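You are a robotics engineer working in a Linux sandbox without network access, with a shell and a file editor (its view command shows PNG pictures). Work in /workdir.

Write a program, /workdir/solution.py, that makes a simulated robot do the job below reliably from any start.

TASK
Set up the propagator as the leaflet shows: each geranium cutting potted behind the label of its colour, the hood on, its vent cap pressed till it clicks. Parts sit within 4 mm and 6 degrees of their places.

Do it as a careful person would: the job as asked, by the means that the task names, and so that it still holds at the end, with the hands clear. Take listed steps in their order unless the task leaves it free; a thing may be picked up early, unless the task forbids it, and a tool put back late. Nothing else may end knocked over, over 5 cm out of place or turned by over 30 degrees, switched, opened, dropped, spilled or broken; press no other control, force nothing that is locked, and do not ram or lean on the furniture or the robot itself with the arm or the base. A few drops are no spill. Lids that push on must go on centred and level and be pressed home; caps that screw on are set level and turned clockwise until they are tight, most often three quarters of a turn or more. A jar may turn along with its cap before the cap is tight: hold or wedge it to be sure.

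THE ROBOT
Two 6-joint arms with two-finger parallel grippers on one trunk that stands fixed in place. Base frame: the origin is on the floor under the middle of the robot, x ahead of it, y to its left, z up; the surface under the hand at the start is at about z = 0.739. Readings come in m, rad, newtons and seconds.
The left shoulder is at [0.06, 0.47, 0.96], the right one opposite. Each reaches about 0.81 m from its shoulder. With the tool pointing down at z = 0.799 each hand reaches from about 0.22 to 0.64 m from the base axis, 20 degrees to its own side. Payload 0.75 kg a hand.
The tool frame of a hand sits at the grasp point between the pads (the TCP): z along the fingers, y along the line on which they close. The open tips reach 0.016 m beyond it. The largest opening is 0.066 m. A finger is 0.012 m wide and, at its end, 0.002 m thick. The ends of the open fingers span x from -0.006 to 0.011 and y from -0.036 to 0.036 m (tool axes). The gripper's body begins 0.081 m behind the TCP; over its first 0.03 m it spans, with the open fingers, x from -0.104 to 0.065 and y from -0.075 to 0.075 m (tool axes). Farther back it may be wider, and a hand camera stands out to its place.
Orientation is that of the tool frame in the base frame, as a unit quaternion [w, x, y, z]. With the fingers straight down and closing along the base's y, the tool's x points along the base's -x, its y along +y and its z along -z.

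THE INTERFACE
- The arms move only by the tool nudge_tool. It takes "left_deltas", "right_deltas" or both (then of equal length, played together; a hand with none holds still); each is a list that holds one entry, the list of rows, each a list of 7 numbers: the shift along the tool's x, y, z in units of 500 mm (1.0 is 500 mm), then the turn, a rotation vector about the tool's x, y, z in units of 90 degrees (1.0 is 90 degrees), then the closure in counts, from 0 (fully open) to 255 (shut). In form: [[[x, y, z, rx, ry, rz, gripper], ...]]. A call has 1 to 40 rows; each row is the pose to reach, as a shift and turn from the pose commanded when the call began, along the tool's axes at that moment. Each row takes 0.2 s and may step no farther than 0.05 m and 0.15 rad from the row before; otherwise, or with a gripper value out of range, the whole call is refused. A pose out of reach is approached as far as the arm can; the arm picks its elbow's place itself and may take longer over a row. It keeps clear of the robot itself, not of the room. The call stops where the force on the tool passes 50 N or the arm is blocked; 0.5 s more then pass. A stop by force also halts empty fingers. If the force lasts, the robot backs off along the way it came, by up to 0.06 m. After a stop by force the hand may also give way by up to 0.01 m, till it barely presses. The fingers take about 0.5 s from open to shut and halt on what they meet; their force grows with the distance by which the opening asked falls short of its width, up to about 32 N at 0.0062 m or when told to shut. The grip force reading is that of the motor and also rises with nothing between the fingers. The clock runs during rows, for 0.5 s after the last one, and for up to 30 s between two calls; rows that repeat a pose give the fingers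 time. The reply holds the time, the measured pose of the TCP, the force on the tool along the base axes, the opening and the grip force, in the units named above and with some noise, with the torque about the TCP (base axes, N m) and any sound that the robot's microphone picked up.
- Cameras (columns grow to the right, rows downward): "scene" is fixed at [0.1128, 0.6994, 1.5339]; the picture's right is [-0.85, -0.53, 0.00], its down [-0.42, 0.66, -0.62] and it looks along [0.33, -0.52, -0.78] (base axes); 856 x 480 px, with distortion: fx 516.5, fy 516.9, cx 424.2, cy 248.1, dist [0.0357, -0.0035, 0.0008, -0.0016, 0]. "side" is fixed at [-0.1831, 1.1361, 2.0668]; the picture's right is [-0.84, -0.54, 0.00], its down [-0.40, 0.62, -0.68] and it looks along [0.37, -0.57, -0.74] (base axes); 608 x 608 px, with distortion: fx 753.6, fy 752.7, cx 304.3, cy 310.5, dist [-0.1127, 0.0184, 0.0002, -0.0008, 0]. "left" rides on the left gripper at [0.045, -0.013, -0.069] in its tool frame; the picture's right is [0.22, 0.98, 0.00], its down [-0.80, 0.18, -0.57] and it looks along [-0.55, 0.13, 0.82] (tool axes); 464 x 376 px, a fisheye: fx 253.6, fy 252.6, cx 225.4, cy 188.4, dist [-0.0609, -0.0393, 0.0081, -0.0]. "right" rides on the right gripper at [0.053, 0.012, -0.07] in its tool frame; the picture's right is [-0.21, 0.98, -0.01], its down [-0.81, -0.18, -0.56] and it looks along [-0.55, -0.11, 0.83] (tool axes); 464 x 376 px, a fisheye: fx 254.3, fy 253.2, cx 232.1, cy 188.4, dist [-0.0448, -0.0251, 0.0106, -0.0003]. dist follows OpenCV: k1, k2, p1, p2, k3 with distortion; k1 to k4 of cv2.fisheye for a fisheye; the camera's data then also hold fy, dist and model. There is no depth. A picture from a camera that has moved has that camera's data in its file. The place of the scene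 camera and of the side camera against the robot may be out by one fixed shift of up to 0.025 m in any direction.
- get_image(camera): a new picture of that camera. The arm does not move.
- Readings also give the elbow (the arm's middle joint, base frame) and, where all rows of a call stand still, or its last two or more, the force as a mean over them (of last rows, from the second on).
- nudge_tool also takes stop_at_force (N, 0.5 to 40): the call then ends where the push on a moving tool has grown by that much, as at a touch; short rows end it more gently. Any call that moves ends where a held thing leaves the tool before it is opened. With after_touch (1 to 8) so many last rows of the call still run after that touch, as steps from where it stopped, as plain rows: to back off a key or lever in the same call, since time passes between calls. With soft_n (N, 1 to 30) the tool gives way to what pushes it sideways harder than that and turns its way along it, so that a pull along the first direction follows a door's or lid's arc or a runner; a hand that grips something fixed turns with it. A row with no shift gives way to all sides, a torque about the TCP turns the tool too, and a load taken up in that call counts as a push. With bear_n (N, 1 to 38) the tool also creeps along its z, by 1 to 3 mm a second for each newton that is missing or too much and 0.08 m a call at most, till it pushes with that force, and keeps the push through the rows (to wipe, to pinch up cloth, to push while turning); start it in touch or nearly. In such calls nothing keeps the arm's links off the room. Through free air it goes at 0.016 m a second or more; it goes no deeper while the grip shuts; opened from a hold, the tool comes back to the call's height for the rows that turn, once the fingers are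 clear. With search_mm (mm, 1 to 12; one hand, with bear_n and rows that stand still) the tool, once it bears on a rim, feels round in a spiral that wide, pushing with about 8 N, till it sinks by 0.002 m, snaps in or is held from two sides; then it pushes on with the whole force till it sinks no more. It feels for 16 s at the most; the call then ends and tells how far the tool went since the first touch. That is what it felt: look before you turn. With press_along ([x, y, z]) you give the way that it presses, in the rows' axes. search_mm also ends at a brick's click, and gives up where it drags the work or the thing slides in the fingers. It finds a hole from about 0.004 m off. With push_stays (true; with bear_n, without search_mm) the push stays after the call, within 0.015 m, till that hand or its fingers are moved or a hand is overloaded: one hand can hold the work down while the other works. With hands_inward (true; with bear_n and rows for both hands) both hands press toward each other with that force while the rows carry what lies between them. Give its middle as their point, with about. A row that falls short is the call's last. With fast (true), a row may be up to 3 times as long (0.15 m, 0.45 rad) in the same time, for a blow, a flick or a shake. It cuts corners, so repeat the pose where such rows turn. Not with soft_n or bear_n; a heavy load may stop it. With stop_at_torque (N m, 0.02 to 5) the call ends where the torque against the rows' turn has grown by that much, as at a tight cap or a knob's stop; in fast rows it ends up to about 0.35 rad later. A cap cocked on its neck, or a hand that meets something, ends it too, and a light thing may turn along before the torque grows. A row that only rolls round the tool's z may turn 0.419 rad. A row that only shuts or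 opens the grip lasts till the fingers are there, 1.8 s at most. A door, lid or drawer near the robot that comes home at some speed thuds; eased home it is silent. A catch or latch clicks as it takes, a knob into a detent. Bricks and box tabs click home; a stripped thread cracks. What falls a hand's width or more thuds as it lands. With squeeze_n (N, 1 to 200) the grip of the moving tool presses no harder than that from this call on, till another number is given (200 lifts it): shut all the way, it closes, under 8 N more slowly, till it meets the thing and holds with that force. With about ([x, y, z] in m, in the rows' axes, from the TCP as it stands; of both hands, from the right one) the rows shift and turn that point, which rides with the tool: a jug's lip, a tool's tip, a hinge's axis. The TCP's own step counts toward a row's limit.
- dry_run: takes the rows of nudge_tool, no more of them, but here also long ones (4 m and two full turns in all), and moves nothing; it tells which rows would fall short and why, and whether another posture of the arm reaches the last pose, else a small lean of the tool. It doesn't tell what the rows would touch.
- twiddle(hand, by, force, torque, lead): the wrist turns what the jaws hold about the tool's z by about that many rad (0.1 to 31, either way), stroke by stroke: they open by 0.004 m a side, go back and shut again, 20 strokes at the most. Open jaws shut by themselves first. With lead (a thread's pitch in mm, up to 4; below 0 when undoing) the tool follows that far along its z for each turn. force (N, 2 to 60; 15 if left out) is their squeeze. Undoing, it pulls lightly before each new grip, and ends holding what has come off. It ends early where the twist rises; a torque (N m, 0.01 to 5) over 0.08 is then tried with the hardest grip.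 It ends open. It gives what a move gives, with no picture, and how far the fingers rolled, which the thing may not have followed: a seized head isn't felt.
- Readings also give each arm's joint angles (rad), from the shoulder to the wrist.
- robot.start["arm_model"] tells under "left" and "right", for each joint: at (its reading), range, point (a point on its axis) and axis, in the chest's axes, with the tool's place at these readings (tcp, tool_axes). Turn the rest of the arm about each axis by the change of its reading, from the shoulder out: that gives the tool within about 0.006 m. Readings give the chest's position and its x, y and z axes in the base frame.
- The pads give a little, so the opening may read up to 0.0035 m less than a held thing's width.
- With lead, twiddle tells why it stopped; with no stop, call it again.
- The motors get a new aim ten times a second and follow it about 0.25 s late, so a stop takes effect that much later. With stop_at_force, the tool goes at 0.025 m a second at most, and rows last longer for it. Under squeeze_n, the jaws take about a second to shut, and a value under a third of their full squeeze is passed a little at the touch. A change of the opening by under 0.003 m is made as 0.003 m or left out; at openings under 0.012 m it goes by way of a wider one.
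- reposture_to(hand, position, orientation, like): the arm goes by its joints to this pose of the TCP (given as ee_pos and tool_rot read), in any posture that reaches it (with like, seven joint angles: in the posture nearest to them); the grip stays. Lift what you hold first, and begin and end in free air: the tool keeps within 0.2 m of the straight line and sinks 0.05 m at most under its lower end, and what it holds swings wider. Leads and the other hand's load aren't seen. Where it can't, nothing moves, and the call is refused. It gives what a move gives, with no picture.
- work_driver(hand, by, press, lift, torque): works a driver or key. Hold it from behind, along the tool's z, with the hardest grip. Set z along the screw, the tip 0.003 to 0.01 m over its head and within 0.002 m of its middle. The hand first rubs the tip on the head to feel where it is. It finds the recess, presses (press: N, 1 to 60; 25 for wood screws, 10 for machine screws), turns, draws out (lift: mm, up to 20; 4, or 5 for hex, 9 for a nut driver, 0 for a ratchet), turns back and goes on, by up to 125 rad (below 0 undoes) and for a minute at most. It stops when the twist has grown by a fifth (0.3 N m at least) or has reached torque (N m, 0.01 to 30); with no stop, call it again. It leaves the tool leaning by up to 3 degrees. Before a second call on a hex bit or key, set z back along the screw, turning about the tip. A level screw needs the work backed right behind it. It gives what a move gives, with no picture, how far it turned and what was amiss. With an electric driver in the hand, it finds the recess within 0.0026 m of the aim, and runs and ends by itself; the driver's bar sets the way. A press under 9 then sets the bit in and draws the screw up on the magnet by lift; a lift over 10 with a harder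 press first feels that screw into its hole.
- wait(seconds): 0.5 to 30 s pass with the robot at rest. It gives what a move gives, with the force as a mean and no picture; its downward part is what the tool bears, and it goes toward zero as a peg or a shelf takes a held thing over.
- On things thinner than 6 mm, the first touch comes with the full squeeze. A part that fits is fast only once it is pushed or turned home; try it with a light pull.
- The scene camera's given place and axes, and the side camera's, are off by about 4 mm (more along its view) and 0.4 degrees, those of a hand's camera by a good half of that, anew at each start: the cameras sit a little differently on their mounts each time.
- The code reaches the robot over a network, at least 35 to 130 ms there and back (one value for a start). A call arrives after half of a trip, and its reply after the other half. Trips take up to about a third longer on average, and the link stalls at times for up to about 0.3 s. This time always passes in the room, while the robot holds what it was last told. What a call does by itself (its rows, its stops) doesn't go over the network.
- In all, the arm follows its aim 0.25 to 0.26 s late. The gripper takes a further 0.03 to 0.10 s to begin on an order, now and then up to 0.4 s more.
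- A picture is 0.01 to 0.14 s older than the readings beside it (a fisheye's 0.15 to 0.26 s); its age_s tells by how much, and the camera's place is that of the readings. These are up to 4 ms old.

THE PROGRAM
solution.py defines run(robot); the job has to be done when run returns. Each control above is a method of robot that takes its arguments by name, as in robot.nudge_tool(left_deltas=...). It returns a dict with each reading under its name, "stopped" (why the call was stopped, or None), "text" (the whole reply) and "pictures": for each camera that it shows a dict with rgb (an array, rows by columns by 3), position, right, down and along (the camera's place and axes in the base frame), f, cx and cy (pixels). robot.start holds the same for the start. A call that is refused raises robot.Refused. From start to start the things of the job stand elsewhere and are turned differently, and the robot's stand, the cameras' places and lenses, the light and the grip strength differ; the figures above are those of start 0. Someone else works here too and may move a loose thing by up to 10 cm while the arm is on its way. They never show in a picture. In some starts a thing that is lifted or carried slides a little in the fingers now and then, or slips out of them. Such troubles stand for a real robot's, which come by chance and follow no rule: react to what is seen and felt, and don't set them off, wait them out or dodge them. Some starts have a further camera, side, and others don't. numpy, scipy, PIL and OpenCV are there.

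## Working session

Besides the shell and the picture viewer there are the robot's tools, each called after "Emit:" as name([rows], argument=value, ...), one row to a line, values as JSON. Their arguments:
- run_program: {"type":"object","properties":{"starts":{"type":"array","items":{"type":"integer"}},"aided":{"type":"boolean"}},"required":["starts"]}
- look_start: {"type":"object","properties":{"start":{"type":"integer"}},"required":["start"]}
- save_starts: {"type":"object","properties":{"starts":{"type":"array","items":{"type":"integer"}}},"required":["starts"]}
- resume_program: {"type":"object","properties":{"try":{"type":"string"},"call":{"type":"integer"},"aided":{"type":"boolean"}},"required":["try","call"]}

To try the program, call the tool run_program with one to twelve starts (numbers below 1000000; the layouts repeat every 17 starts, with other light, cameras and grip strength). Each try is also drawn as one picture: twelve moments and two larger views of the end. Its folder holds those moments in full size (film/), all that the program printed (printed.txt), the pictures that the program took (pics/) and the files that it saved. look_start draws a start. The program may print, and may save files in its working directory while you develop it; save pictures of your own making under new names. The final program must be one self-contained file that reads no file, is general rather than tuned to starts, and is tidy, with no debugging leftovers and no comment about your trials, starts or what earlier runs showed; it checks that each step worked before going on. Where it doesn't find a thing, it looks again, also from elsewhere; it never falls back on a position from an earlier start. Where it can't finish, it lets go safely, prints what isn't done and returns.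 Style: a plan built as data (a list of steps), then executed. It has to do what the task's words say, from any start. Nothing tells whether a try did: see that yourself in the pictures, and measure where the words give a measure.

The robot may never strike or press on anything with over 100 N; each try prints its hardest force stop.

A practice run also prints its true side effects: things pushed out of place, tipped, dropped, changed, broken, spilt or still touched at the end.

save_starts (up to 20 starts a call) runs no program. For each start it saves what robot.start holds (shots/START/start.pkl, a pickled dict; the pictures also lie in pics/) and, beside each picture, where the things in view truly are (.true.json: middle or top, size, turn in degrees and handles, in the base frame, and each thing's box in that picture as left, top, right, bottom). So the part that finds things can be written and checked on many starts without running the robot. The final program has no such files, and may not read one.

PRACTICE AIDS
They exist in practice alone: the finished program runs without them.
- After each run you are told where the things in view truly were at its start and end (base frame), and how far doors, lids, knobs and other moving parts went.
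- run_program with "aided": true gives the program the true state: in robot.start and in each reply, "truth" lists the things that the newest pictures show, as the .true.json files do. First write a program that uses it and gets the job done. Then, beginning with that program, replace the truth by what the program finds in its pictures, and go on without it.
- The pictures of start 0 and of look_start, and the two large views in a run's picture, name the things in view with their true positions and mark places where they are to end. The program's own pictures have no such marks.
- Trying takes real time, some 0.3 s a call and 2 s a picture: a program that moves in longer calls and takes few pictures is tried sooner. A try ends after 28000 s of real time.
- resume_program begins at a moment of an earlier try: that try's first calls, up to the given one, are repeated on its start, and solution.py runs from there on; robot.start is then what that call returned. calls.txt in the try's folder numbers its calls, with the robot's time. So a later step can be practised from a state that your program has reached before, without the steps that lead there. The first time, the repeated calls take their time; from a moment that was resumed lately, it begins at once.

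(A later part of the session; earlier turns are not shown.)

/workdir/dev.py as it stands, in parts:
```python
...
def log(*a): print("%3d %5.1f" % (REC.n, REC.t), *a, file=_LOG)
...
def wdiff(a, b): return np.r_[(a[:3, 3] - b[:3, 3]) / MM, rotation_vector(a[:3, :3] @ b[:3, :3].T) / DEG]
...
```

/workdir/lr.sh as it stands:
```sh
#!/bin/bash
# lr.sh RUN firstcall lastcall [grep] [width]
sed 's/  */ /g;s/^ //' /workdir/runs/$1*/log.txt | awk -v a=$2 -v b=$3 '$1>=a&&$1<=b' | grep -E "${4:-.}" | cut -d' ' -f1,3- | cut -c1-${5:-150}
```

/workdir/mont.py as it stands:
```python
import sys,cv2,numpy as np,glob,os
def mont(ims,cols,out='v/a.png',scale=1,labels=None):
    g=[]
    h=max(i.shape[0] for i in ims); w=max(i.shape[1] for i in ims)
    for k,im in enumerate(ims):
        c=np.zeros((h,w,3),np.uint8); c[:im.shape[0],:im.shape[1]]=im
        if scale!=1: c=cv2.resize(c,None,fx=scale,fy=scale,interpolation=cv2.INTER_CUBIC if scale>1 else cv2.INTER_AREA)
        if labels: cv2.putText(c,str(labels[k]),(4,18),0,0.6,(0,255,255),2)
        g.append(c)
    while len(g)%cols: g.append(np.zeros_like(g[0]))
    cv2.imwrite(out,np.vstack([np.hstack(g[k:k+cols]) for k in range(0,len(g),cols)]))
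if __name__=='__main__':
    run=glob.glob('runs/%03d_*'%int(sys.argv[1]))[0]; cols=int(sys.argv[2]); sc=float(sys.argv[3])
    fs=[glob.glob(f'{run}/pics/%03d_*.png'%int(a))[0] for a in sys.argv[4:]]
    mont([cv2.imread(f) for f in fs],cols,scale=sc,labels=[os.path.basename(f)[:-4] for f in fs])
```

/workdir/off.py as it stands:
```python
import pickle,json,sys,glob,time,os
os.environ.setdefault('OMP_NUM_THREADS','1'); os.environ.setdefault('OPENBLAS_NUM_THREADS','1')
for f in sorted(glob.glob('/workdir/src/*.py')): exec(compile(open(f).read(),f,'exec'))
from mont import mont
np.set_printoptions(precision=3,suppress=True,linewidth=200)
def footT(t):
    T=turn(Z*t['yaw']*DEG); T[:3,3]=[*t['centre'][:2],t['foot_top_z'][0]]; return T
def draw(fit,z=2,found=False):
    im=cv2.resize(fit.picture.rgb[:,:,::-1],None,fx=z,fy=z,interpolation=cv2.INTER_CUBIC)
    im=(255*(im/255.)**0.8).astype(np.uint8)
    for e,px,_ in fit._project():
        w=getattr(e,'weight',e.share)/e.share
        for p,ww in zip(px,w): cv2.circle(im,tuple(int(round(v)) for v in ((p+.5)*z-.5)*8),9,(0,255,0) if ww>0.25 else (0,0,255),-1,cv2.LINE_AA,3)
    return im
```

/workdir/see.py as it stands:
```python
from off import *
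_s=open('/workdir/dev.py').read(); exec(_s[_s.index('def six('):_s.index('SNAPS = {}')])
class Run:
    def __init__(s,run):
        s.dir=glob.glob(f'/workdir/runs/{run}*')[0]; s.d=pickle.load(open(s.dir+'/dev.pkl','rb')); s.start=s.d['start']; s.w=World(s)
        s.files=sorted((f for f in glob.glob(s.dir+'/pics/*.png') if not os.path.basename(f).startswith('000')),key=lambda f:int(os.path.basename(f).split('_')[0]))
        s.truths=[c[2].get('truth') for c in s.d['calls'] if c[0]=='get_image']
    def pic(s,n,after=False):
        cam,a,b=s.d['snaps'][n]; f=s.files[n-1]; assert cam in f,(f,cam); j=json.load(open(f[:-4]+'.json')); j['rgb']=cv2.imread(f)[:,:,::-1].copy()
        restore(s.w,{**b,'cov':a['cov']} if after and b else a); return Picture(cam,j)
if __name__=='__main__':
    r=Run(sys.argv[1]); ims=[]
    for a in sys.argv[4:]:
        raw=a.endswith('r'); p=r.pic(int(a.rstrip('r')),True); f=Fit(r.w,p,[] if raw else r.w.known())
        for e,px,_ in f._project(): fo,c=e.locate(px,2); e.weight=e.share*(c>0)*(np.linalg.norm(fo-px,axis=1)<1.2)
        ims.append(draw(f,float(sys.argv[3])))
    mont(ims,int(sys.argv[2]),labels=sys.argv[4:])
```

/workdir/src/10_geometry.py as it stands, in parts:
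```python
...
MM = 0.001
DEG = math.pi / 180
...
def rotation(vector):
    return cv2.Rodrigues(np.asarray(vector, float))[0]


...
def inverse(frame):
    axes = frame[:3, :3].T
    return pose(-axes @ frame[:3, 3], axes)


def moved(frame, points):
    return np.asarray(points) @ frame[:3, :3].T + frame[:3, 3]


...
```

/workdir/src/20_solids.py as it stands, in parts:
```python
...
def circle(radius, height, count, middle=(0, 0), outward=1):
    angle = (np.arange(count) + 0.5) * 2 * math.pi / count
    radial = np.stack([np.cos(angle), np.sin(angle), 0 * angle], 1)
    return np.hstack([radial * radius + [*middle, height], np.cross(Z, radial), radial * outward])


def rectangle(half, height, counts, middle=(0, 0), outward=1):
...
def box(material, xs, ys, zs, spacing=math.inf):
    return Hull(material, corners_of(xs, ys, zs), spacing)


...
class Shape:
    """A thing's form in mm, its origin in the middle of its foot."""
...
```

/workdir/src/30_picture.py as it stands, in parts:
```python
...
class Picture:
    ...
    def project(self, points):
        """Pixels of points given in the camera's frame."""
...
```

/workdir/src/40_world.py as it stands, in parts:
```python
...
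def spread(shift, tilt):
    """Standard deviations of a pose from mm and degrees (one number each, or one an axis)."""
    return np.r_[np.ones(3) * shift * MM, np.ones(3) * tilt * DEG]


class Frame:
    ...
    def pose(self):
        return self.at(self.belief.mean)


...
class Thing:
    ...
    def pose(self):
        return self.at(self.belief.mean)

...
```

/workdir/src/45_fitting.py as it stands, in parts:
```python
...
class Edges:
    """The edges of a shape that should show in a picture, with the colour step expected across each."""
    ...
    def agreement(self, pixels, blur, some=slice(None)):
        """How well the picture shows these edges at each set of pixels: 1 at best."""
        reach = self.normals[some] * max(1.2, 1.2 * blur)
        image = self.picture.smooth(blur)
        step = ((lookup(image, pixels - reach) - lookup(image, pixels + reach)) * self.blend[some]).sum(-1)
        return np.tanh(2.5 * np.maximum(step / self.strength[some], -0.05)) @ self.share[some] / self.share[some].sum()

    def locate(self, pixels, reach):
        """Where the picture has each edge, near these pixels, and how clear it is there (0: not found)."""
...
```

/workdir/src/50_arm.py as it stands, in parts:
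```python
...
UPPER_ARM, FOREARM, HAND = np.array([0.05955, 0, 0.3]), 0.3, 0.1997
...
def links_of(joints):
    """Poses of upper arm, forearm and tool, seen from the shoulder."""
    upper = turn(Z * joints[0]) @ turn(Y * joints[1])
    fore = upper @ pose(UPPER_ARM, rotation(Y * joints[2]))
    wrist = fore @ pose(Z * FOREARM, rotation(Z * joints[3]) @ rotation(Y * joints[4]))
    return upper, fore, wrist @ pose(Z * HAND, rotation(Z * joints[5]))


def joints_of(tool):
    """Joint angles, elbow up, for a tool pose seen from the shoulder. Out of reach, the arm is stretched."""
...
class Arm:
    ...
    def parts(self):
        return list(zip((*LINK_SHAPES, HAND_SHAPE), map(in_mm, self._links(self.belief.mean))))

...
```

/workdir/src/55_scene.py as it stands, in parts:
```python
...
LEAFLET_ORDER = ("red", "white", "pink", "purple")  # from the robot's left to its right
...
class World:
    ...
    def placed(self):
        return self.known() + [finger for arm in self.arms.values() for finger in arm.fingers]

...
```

```bash
cd /workdir && cat > hist.py <<'E'
import pickle,sys,glob,numpy as np
d=pickle.load(open(glob.glob(f'/workdir/runs/{sys.argv[1]}*')[0]+'/dev.pkl','rb')); last=None
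lo,hi=(int(sys.argv[3]),int(sys.argv[4])) if len(sys.argv)>3 else (0,1e9)
for i,c in enumerate(d['calls']):
    for t in c[2].get('truth') or []:
        if all(w in t['name'] for w in sys.argv[2].split()) and lo<=i+1<=hi:
            k=(*t['centre'],t['yaw'],t['tilt'])
            if k!=last: print(i+1,*k,end=' | ')
            last=k
print()
E
python3 hist.py 012_start8 "red label"; ./lr.sh 012_start8 488 500 'look' ; ./lr.sh 012_start0 603 646 'look|move|shut|PECK' 125; python3 hist.py 012_start0 hood;  python3 hist.py 012_start8 hood
```

```text
1 0.613 0.432 0.775 109.0 0 | 71 0.613 0.433 0.775 109.0 0 | 213 0.641 0.445 0.744 112.0 96 | 
488 look#169 l base n4 0.89 pink label:0.4 err[ 0.1 -2.5 1.4] yaw-1 tilt 0/0
491 look#170 l red label n1 0.22 err[-28.2 -12. 32.1] yaw-3 tilt 0/96
491 look#170 l red label n1 0.22 err[-28.2 -12. 32.1] yaw-3 tilt 0/96
491 look#170 l red label n1 0.06 err[-28.2 -12. 32.1] yaw-3 tilt 0/96
497 look#172 l red label n1 0.20 err[ 0. 0. 32.1] yaw0 tilt 0/96
497 look#172 l red label n1 0.0 err[ 0. 0. 32.1] yaw0 tilt 0/96
497 look#172 l red label n1 0.12 err[ 0. 0. 32.1] yaw0 tilt 0/96
604 move l [551.6 87.7 143.8] miss [-0.7 1.2 -3.8 0.2 0.5 0.3] F [-6. 8.8 1.4]
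605 look#208 l hood n1 0.81 err[0.1 1. 0.1] yaw-0 tilt 0/0
606 move l [631.2 99.9 136.7] miss [0.1 1.6 0.2 0.3 0.2 0.2] F [-8.8 7.5 1.7]
607 look#209 l hood n1 0.56 err[-0.4 0.7 0.1] yaw0 tilt 0/0
608 move l [659.8 98.3 112.3] miss [ 0.5 0.4 0.7 -0.1 -0.1 -0.4] F [-11.7 8.8 1.8]
609 look#210 l hood n1 0.46 err[-0.4 0.9 0.1] yaw0 tilt 0/0
610 move l [669.7 98.1 104. ] miss [-0.7 -0.3 -1.8 0.1 -0. -0.2] F [-11.2 9.6 1.1]
611 move l [676.6 97.9 98.2] miss [-0.1 -0.4 1.1 0. -0. 0.1] F [-11. 9.8 2.5]
612 shut gap 46.5
613 move l [676.7 97.2 148.8] miss [-1.4 0.4 -7.5 0.2 0.9 0.1] F [-1.4 0.3 -5.3]
614 look#211 l hood n1 0.54 err[-0.7 0.9 -0.5] yaw0 tilt 1/1
615 move l [514.4 183.9 173.8] miss [ 2.4 -3.7 1.7 -0.6 -0.3 -0.2] F [ 0.1 -1.8 2.3]
616 look#212 l base n2 0.90 err[-0.3 0.2 0.9] yaw0 tilt 0/0
616 look#212 l hood n1 0.76 err[-0.4 -0.4 1.1] yaw-0 tilt 1/1
617 move l [514.8 183.2 146.7] miss [ 0.2 0.3 1.3 -0.1 -0.3 0.1] F [ 0.7 -0.8 1.3]
618 look#213 l base n1 0.62 err[2.7 0.8 0.9] yaw2 tilt 0/0
618 look#213 l hood n1 0.52 err[-0.7 1.3 0.2] yaw0 tilt 0/1
618 PECK [ 0.6 -2.1 1.9] [-0.1 -0.5 -1.6]
619 move l [520. 184.4 144.7] miss [ 0.6 0.9 1.6 -0. -0.5 0.3] F [ 0.8 -0.8 1.9]
620 look#214 l base n1 0.63 err[2.6 1.2 1. ] yaw2 tilt 0/0
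620 look#214 l hood n1 0.62 err[0.4 1.2 1.2] yaw0 tilt 1/1
620 PECK [-0.8 4.3 0.8] [-0.1 -0.5 0.5]
621 move l [516.9 184.2 144.2] miss [ 0.8 -0.5 2.8 -0.1 -0.1 0.2] F [ 1.3 -1.7 1.8]
622 look#215 l base n2 0.75 red label:0.4 err[2.7 0.9 0.9] yaw2 tilt 0/0
622 look#215 l hood n1 0.50 err[-1. 1.4 -0.3] yaw-0 tilt 0/0
622 PECK [-0.6 -0.8 -0.6] [ 0.1 0.1 -0.1]
623 move l [517.1 183.8 133.1] miss [ 1.8 -0.9 9.6 -0.2 -0.8 -0.4] F [-0.7 -0.6 8.1]
624 move l [519.1 182.8 162.9] miss [-2.7 0.5 0. 0.1 0.3 -0.3] F [ 0.6 0.7 -6.4]
625 move l [518.1 183.8 146.5] miss [ 1.8 0.9 2.8 -0.3 -0.4 0.5] F [-1.4 0.7 2.2]
626 look#216 l base n2 0.73 base:0.4 err[0.8 1.2 0.9] yaw0 tilt 0/0
626 look#216 l hood n1 0.65 err[-0.1 0.6 1.2] yaw0 tilt 1/0
626 PECK [-0.1 4.6 2.9] [-0.4 -0.4 2.1]
627 move l [511.7 184.1 143.6] miss [ 3. 0.7 4. -0.2 -0.7 0.3] F [ 0.2 -0.9 0.7]
628 look#217 l base n2 0.72 red label:0.4 err[1. 1. 0.8] yaw1 tilt 0/0
628 look#217 l hood n1 0.50 err[-0.8 1.3 0.2] yaw0 tilt 1/1
628 PECK [-1.2 -1.2 0. ] [-0. -0.6 -0.2]
629 move l [512.9 183.1 143.5] miss [ 0.2 -0.9 2.3 0. -0.3 -0.1] F [-2.8 2. 1.6]
630 look#218 l base n2 0.84 red label:0.3 err[0.8 1.2 0.6] yaw0 tilt 0/0
630 look#218 l hood n1 0.48 err[-0.9 0.9 0.3] yaw0 tilt 0/0
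630 PECK [ 2.4 -2.4 0.3] [-0. -0.4 -0.1]
631 move l [513.8 184.4 143.3] miss [ 1.9 0.6 3.5 -0.6 -0.6 0.3] F [-0.1 -0.8 1.5]
632 look#219 l base n2 0.55 red label:0.1 err[1.2 0.7 0.6] yaw1 tilt 0/0
632 look#219 l hood n1 0.49 err[-2. 1.8 -2.2] yaw-0 tilt 1/1
632 PECK [-1.9 -0.8 -1.2] [-0.3 -0.4 0.1]
633 move l [514.8 182.9 132.9] miss [ 3.2 -1.1 8.8 -0. -1.1 -0.3] F [-4.8 5. 5.6]
634 move l [518.2 181.8 161.9] miss [ 1. 0.5 -0.4 0.1 -0.3 0.2] F [ 0. 1.9 -6.1]
635 move l [516.9 183.5 146.3] miss [ 2.3 -0.5 1.9 -0.2 -0.2 0.3] F [-1.5 -1.2 2.5]
636 look#220 l base n2 0.61 base:0.0 err[-0.3 1. 0.6] yaw-1 tilt 0/0
636 look#220 l hood n1 0.64 err[-0.8 0.9 0.5] yaw0 tilt 0/1
636 PECK [1.2 5. 2.6] [-0.2 -0.5 1.5]
637 move l [510.4 185.2 143.7] miss [ 1.9 -0.2 3.4 -0.3 -0.1 0.3] F [ 0.4 -2.1 2.5]
638 look#221 l base n2 0.90 red label:0.2 err[0.2 1.2 0.7] yaw-1 tilt 0/0
638 look#221 l hood n1 0.43 err[-1.1 0.5 1.5] yaw-0 tilt 0/0
638 PECK [ 0.1 -3. 1.5] [-0.3 -0.3 -0.1]
639 move l [513. 185.4 142.7] miss [ 2.2 1. 1.4 0. -0.2 0.2] F [-1.1 1.6 1. ]
640 look#222 l base n2 0.91 red label:0.3 err[0.4 1.3 0.8] yaw-1 tilt 0/0
640 look#222 l hood n1 0.42 err[-0.9 0.4 1.5] yaw0 tilt 0/0
640 PECK [-2.1 -0.1 -1.7] [-0. -0.3 0.1]
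641 move l [513.4 184.4 143.5] miss [ 2.2 -1.9 3.2 -0.3 -0.2 -0. ] F [ 0.1 -0.6 2.8]
642 look#223 l base n2 0.94 err[0.5 1.1 0.6] yaw-1 tilt 0/0
642 look#223 l hood n1 0.43 err[-1.2 0.6 0.2] yaw-0 tilt 0/0
642 PECK [ 1.8 -0.5 0.2] [-0.2 -0.2 -0.2]
643 move l [513.6 185.1 132.4] miss [ 4. -2.6 9.3 0. -1.1 -0.4] F [0.9 0.8 6.5]
644 move l [517.9 182.5 161.9] miss [ 0.5 -1.6 -0.3 -0. 0.3 -0.2] F [-0.5 0.3 -5.1]
645 move l [516.2 183.9 146.3] miss [ 1.3 -0. 3.6 -0.3 -0.5 0.4] F [ 0.7 -2.2 2.9]
646 look#224 l base n2 0.48 base:0.0 err[0.5 1.1 0.6] yaw-1 tilt 0/0
646 look#224 l base n2 0.53 base:0.0 err[0.5 1.1 0.6] yaw-1 tilt 0/0
646 look#224 l base n2 0.47 base:0.0 err[0.5 1.1 0.6] yaw-1 tilt 0/0
1 0.677 0.097 0.794 -92.0 0 | 613 0.675 0.097 0.837 -92.0 1 | 615 0.518 0.18 0.871 -91.0 1 | 617 0.516 0.182 0.844 -91.0 1 | 619 0.521 0.184 0.842 -89.0 1 | 621 0.518 0.183 0.842 -89.0 0 | 623 0.52 0.181 0.838 -90.0 1 | 624 0.517 0.183 0.859 -90.0 1 | 625 0.52 0.184 0.844 -89.0 0 | 627 0.515 0.184 0.842 -91.0 1 | 629 0.514 0.181 0.842 -91.0 0 | 631 0.517 0.184 0.843 -90.0 1 | 633 0.519 0.182 0.837 -90.0 1 | 634 0.521 0.182 0.857 -90.0 2 | 635 0.52 0.182 0.844 -90.0 1 | 637 0.513 0.184 0.843 -91.0 1 | 638 0.513 0.184 0.842 -91.0 0 | 639 0.516 0.186 0.839 -91.0 0 | 641 0.516 0.182 0.842 -91.0 0 | 643 0.519 0.182 0.837 -91.0 1 | 644 0.52 0.18 0.857 -91.0 1 | 645 0.519 0.184 0.845 -90.0 1 | 647 0.516 0.182 0.835 -90.0 4 | 668 0.515 0.184 0.832 -90.0 0 | 
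1 0.68 0.169 0.795 -89.0 0 | 510 0.681 0.17 0.795 -89.0 0 | 511 0.679 0.173 0.837 -89.0 1 | 513 0.543 0.142 0.872 -89.0 0 | 515 0.543 0.146 0.843 -89.0 1 | 517 0.54 0.145 0.844 -89.0 0 | 519 0.541 0.146 0.842 -89.0 0 | 521 0.543 0.147 0.844 -89.0 1 | 523 0.545 0.146 0.839 -89.0 1 | 524 0.544 0.146 0.855 -90.0 1 | 525 0.543 0.146 0.846 -89.0 1 | 527 0.544 0.142 0.84 -89.0 1 | 528 0.543 0.14 0.862 -89.0 1 | 529 0.545 0.147 0.845 -88.0 0 | 531 0.542 0.145 0.843 -89.0 0 | 533 0.543 0.145 0.843 -89.0 0 | 535 0.547 0.144 0.839 -89.0 1 | 536 0.547 0.147 0.858 -89.0 1 | 537 0.544 0.145 0.845 -89.0 1 | 539 0.549 0.145 0.844 -89.0 1 | 541 0.544 0.143 0.842 -90.0 1 | 543 0.548 0.145 0.844 -89.0 1 | 545 0.549 0.144 0.839 -89.0 2 | 546 0.55 0.147 0.858 -89.0 2 | 547 0.547 0.144 0.847 -89.0 1 | 549 0.545 0.144 0.842 -90.0 1 | 551 0.548 0.142 0.84 -90.0 1 | 552 0.547 0.141 0.861 -90.0 2 | 553 0.548 0.143 0.847 -90.0 0 | 555 0.546 0.143 0.843 -89.0 0 | 556 0.546 0.143 0.842 -89.0 0 | 557 0.545 0.144 0.842 -90.0 1 | 559 0.546 0.146 0.843 -89.0 0 | 561 0.549 0.145 0.839 -90.0 1 | 562 0.55 0.144 0.859 -90.0 1 | 563 0.548 0.143 0.846 -89.0 1 | 565 0.545 0.144 0.843 -89.0 1 | 567 0.548 0.144 0.839 -90.0 2 | 568 0.548 0.145 0.858 -90.0 2 | 569 0.547 0.144 0.846 -89.0 0 | 571 0.549 0.142 0.84 -90.0 1 | 572 0.55 0.142 0.861 -89.0 1 | 573 0.551 0.142 0.84 -89.0 0 | 
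```

```bash
cd /workdir && cat > t8.py <<'E'
from see import *
D=[]
for run in ('012_start0','011_start8','010_start0'):
    r=Run(run); calls=r.d['calls']; n=0
    for i,c in enumerate(calls):
        if c[0]!='get_image': continue
        n+=1; p=calls[i-1][2]; a=r.d['snaps'][n][1]['arms']['left']
        if 'left_ft_force' not in p or not a['command_known']: continue
        q=a['joints']; cq=joints_of(inverse(a['shoulder'])@a['command']); T=links_of(q)[2]
        J=np.array([wdiff(links_of(q+1e-5*e)[2],T)*spread(1,1)/1e-5 for e in np.eye(6)])
        D.append(np.r_[cq-q,J@np.r_[p['left_ft_force'],p['left_ft_torque']],np.linalg.norm(moved(T,-Z*HAND)[:2]),np.sin(q[1]+q[2]),np.sin(q[1]+q[2]+q[4])])
D=np.array(D); print(len(D))
for j in range(6):
    A=np.c_[D[:,j],np.ones(len(D)),D[:,12:]]; c=np.linalg.lstsq(A,-D[:,6+j],rcond=None)[0]; print(j,c,(A@c+D[:,6+j]).std().round(3),D[:,6+j].std().round(2))
E
python3 t8.py; ./lr.sh 012_start8 195 213 'look|move|shut' 110; python3 see.py 012_start8 4 1 $(grep -E "^(20[4-9]|21[0-7]) " runs/012_start8/log.txt | grep -o 'look#[0-9]*' | cut -d# -f2 | uniq | tr '\n' ' ')
```

```text
579
0 [49.415  0.2    0.139 -0.211 -0.563] 0.405 0.43
1 [50.205  0.644  1.731 -0.108 -0.056] 1.484 1.79
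2 [34.341  0.387 -4.178  2.581  0.229] 1.752 1.83
3 [ 0.939 -0.325 -0.188  0.439  0.249] 0.146 0.15
4 [ 1.768 -2.265 -3.5    4.642 -0.55 ] 1.333 1.37
5 [ 0.006 -0.011 -0.021  0.018  0.005] 0.029 0.03
195 move l [505.7 47.8 84.1] miss [ 0.4 1.9 -2.4 0.2 -0.1 0.1] F [-10.9 7.3 1.7]
196 move l [505. 47.2 81.2] miss [ 0.6 1.8 -4.1 0.3 -0.1 0.2] F [-9.7 8.5 0. ]
197 move l [505. 47.2 75. ] miss [ 1.1 1.7 -2.4 0.3 -0.2 0.3] F [ 0.2 -0.1 2. ]
198 move l [505. 47.2 68.9] miss [ 1.2 1.3 -1.4 0.3 -0.3 0.4] F [ 2.1 -0.7 3.5]
199 move l [505. 47.2 62.8] miss [ 0.2 1.2 -2.8 0.2 0.1 0.2] F [-6.9 5.2 2. ]
201 move l [505.1 48.2 130. ] miss [ 1.2 0.5 0.9 -0.1 -0.5 0.1] F [ 7.7 -6.3 -2.5]
203 look#67 l base n3 0.96 err[-1.8 -1.5 0.9] yaw-1 tilt 0/0
205 move l [624.7 414.2 141.2] miss [ 1.1 0.8 -0.6 0.1 -0.3 0.2] F [14.4 -0.8 -1. ]
206 look#68 l pink label n1 0.77 err[-3.1 2.3 0.7] yaw-1 tilt 0/0
207 move l [576.4 491.7 112.1] miss [-0.9 0.3 -3.2 -0.4 0.6 -0.1] F [-2.1 -0.4 1.5]
208 look#69 l pink label n1 0.77 err[-1.8 0.9 0.7] yaw-1 tilt 0/0
209 move l [581.1 481.8 75.3] miss [ 0.6 -0. 1.8 0.1 -0. -0.1] F [1.1 0.9 3.1]
210 look#70 l pink label n1 0.67 err[-1.4 0.3 0.6] yaw-0 tilt 0/0
211 move l [582.7 478.3 62.7] miss [ 0.1 -0. -0.2 -0.1 0.1 0. ] F [2.3 0.8 3. ]
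212 move l [583.6 476.3 53.9] miss [ 0. -1.5 0.7 -0.1 0.1 0.1] F [3.1 0.8 3.4]
213 shut gap 1.6
```

View /workdir/v/a.png

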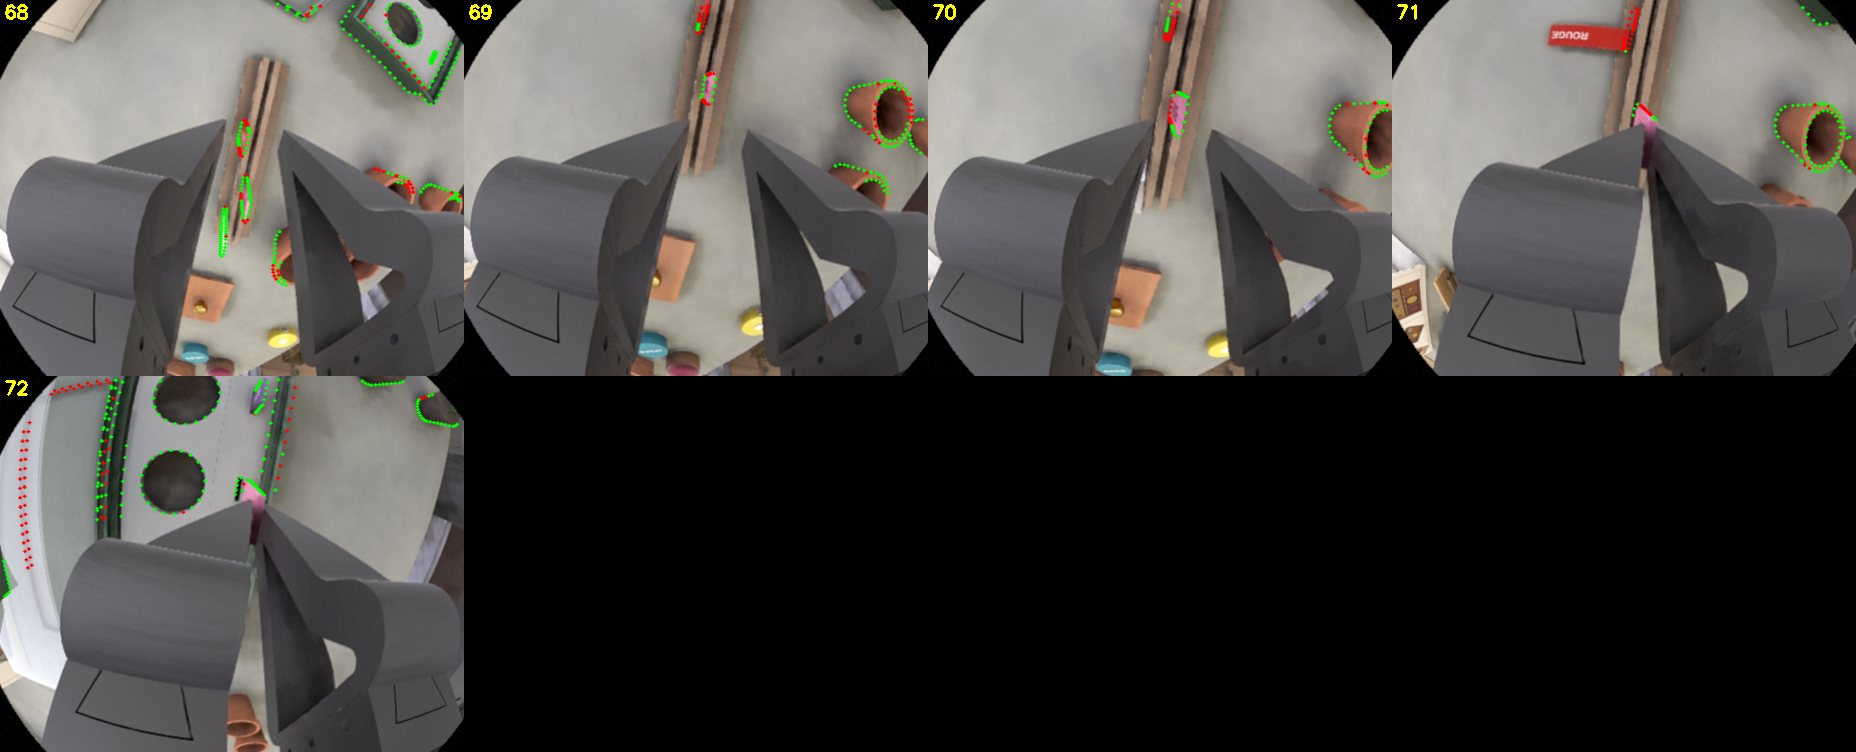

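```bash
cd /workdir && cat > t9.py <<'E'
from see import *
ims=[]
for run in ('012_start8','012_start0','011_start3'):
    r=Run(run); w=r.w
    L=[l for l in open(r.dir+'/log.txt') if 'look#' in l and ' label n' in l]
    seen={}
    for l in L:
        n=int(l.split('#')[1].split()[0]); k=' '.join(l.split('#')[1].split()[2:4]); seen.setdefault(k,[])
        if n not in seen[k] and len(seen[k])<4: seen[k].append(n)
    for k in list(seen)[:2 if run.endswith('8') else 1]:
        for n in seen[k]:
            p=r.pic(n,True)
            if n!=seen[k][-1]: pt=w.parts[k].pose[:3,3]
            u,v=p.project(moved(inverse(w.cameras['left'].pose),pt)); c=cv2.getRectSubPix(p.rgb,(100,130),(float(u),float(np.clip(v,65,300))))
            ims.append(cv2.resize(c[:,:,::-1],None,fx=2.3,fy=2.3,interpolation=cv2.INTER_CUBIC))
mont(ims,8)
E
python3 t9.py; python3 hist.py 012_start8 "pink label" 0 216; python3 hist.py 012_start8 "white label" 0 356;  python3 hist.py 012_start8 "purple label" 0 74
```

```text
1 0.584 0.476 0.775 113.0 0 | 71 0.585 0.476 0.775 113.0 0 | 213 0.583 0.475 0.775 113.0 1 | 214 0.582 0.476 0.822 113.0 1 | 216 0.505 0.114 0.841 90.0 2 | 
1 0.581 0.517 0.775 -67.0 0 | 213 0.579 0.517 0.775 -60.0 0 | 214 0.577 0.517 0.775 -60.0 0 | 352 0.578 0.517 0.775 -60.0 0 | 353 0.576 0.517 0.823 -60.0 0 | 355 0.507 0.177 0.839 -89.0 0 | 
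1 0.61 0.377 0.775 -76.0 0 | 70 0.61 0.377 0.775 -77.0 0 | 71 0.61 0.376 0.827 -77.0 1 | 73 0.504 0.048 0.839 -89.0 0 | 
```

View /workdir/v/a.png

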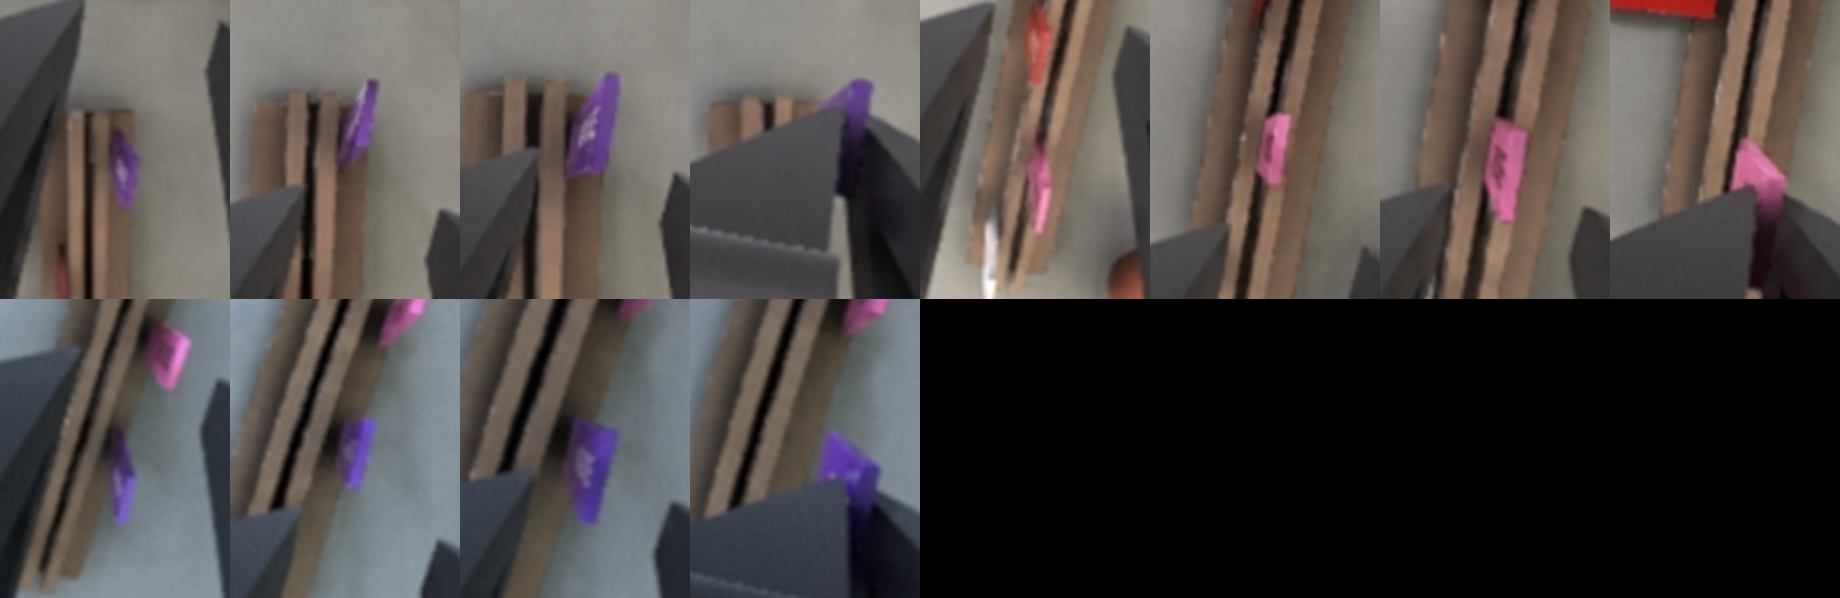

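```bash
cd /workdir && cat >> src/25_kit.py <<'E'
def rack_shape(hx=105, hy=20, plate=6, gi=2.5, go=8.5, top=20):
    return Shape(0.4, [box("wood", (-hx, hx), (-hy, hy), (0, plate), 9),
                       *(box("wood", (-hx, hx), (side * gi, side * go), (plate, top)) for side in (-1, 1))],
                 [(rectangle((hx, gi), top, (14, 0), outward=-1), "wood", "soil")])


E
cat > t10.py <<'E'
from see import *
from scipy.optimize import least_squares
ims=[]
for run in ('012_start8','012_start0','011_start3'):
    r=Run(run); w=r.w
    ns=sorted({int(l.split('#')[1].split()[0]) for l in open(r.dir+'/log.txt') if 'look#' in l and 'label' in l})
    r.pic(8); L=np.array([w.parts[c+' label'].pose[:2,3] for c in LEAFLET_ORDER]); d=np.linalg.svd(L-L.mean(0))[2][0]; c0=L.mean(0)
    V=[]
    for n in ns:
        p=r.pic(n,True); C=w.cameras[p.name].pose
        if p.name=='left' and np.linalg.norm(C[:2,3]-c0)<0.2 and not w.arms['left'].held and len(V)<6: V.append((p,C,[(t.shape,t.model) for t in w.placed()],w.table.pose[2,3],w.size))
    def model(x,v): return pose([x[0]*MM,x[1]*MM,v[3]],rotation(Z*x[2]*DEG)*MM*v[4])
    best=max(([*(c0/MM+dy*np.array([-d[1],d[0]])),math.atan2(d[1],d[0])/DEG+a] for dy in range(-14,15,2) for a in np.arange(-12,12,1.)),key=lambda x:(lambda e:e.agreement(e.pixels,1))(Edges(V[0][0],V[0][1],SH if 'SH' in globals() else globals().setdefault('SH',rack_shape()),model(x,V[0]),V[0][2])))
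    x=np.r_[best,105,20,6,2.5,8.5,20]; x0=x.copy()
    for reach in (8,5,3,2,2):
        O=[]
        for v in V:
            e=Edges(v[0],v[1],rack_shape(*x[3:]),model(x,v),v[2]); O.append((e,*e.locate(e.pixels,reach)))
        xc=x.copy()
        def res(x):
            out=[(x-x0)[3:]*0.05]
            for v,(e,f,c) in zip(V,O):
                P=e.points.copy(); top=P[:,2]>12; P[:,0]*=x[3]/xc[3]; P[:,1]*=np.where(top,x[6]/xc[6],x[4]/xc[4]); P[:,2]*=np.where(top,x[8]/xc[8],x[5]/xc[5])
                out.append(((v[0].project(moved(inverse(v[1])@model(x,v),P))-f)*e.normals).sum(1)*c)
            return np.concatenate(out)
        x=least_squares(res,x,loss='cauchy').x
    print(run,len(V),x[3:],'labels across',(moved(np.linalg.inv(model(x,V[0])),np.c_[L,np.zeros(4)])[:,:2]).round(1).T)
    v=V[0]; im=cv2.resize(v[0].rgb[:,:,::-1],None,fx=1.3,fy=1.3)
    for p in O[0][0].pixels: cv2.circle(im,tuple(int(k*1.3) for k in p),1,(0,255,0),-1)
    ims.append(im)
mont(ims,3)
E
python3 t10.py
```

```text
012_start8 6 [105.045  19.77   10.783   2.04    8.5    24.191] labels across [[ 14.2 -79.7 -38.9  66.4]
 [ 11.   11.7   0.5 -12.2]]
012_start0 6 [95.248 20.321  7.788  1.833  8.5   29.195] labels across [[ 72.5 -74.7 -22.   31.2]
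 [-15.3   1.6  18.5  15.1]]
011_start3 6 [97.594 19.071  5.898  1.971  8.5   23.553] labels across [[-21.1  81.4  30.1 -64.5]
 [ 12.2 -11.2 -16.5  13.6]]
```

View /workdir/v/a.png

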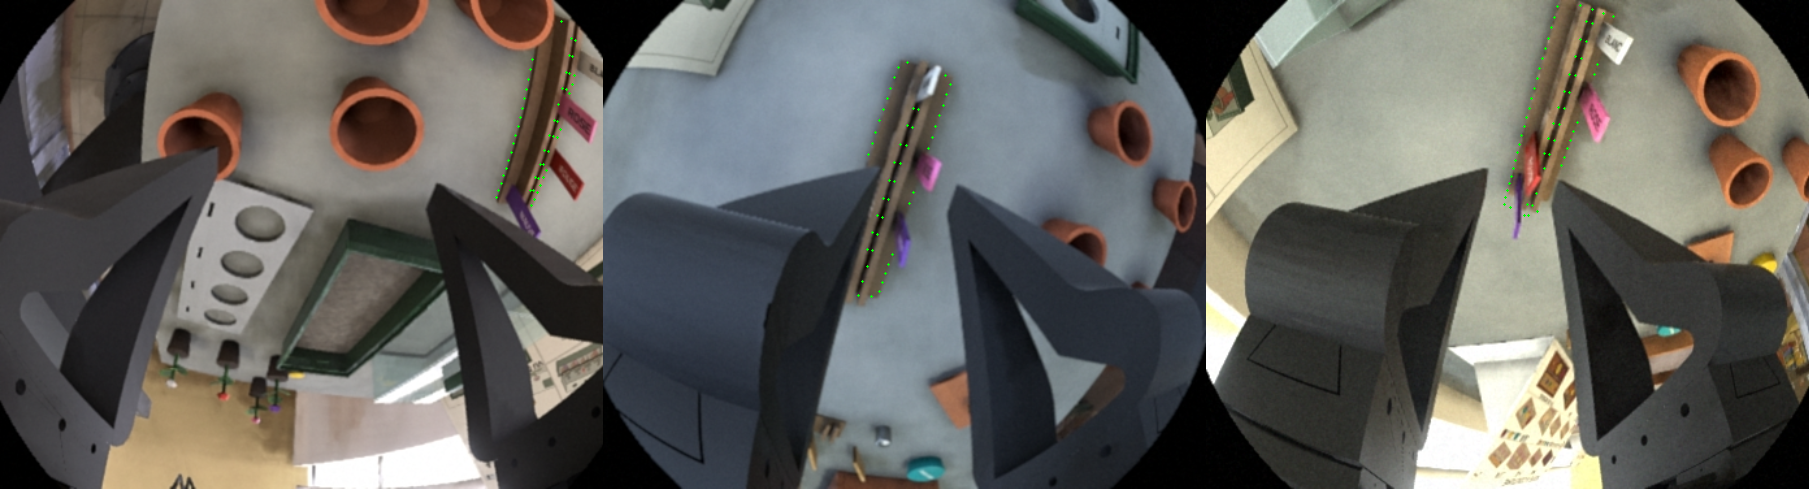

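```bash
cd /workdir && sed -i 's/def rack_shape(hx=105, hy=20, plate=6, gi=2.5, go=8.5, top=20)/def rack_shape(hx=100, hy=20, plate=6, gi=2, go=8, top=26)/' src/25_kit.py
python3 - <<'E'
from off import *
ims=[cv2.resize(cv2.imread(f'shots/{n}/pics/000_scene.png'),(600,336),interpolation=cv2.INTER_AREA) for n in (1,2,4,5,7,9,10,12,13,14,16,10005)]
mont(ims,3,labels=[str(n) for n in (1,2,4,5,7,9,10,12,13,14,16,10005)])
E
```

```text
(no output)
```

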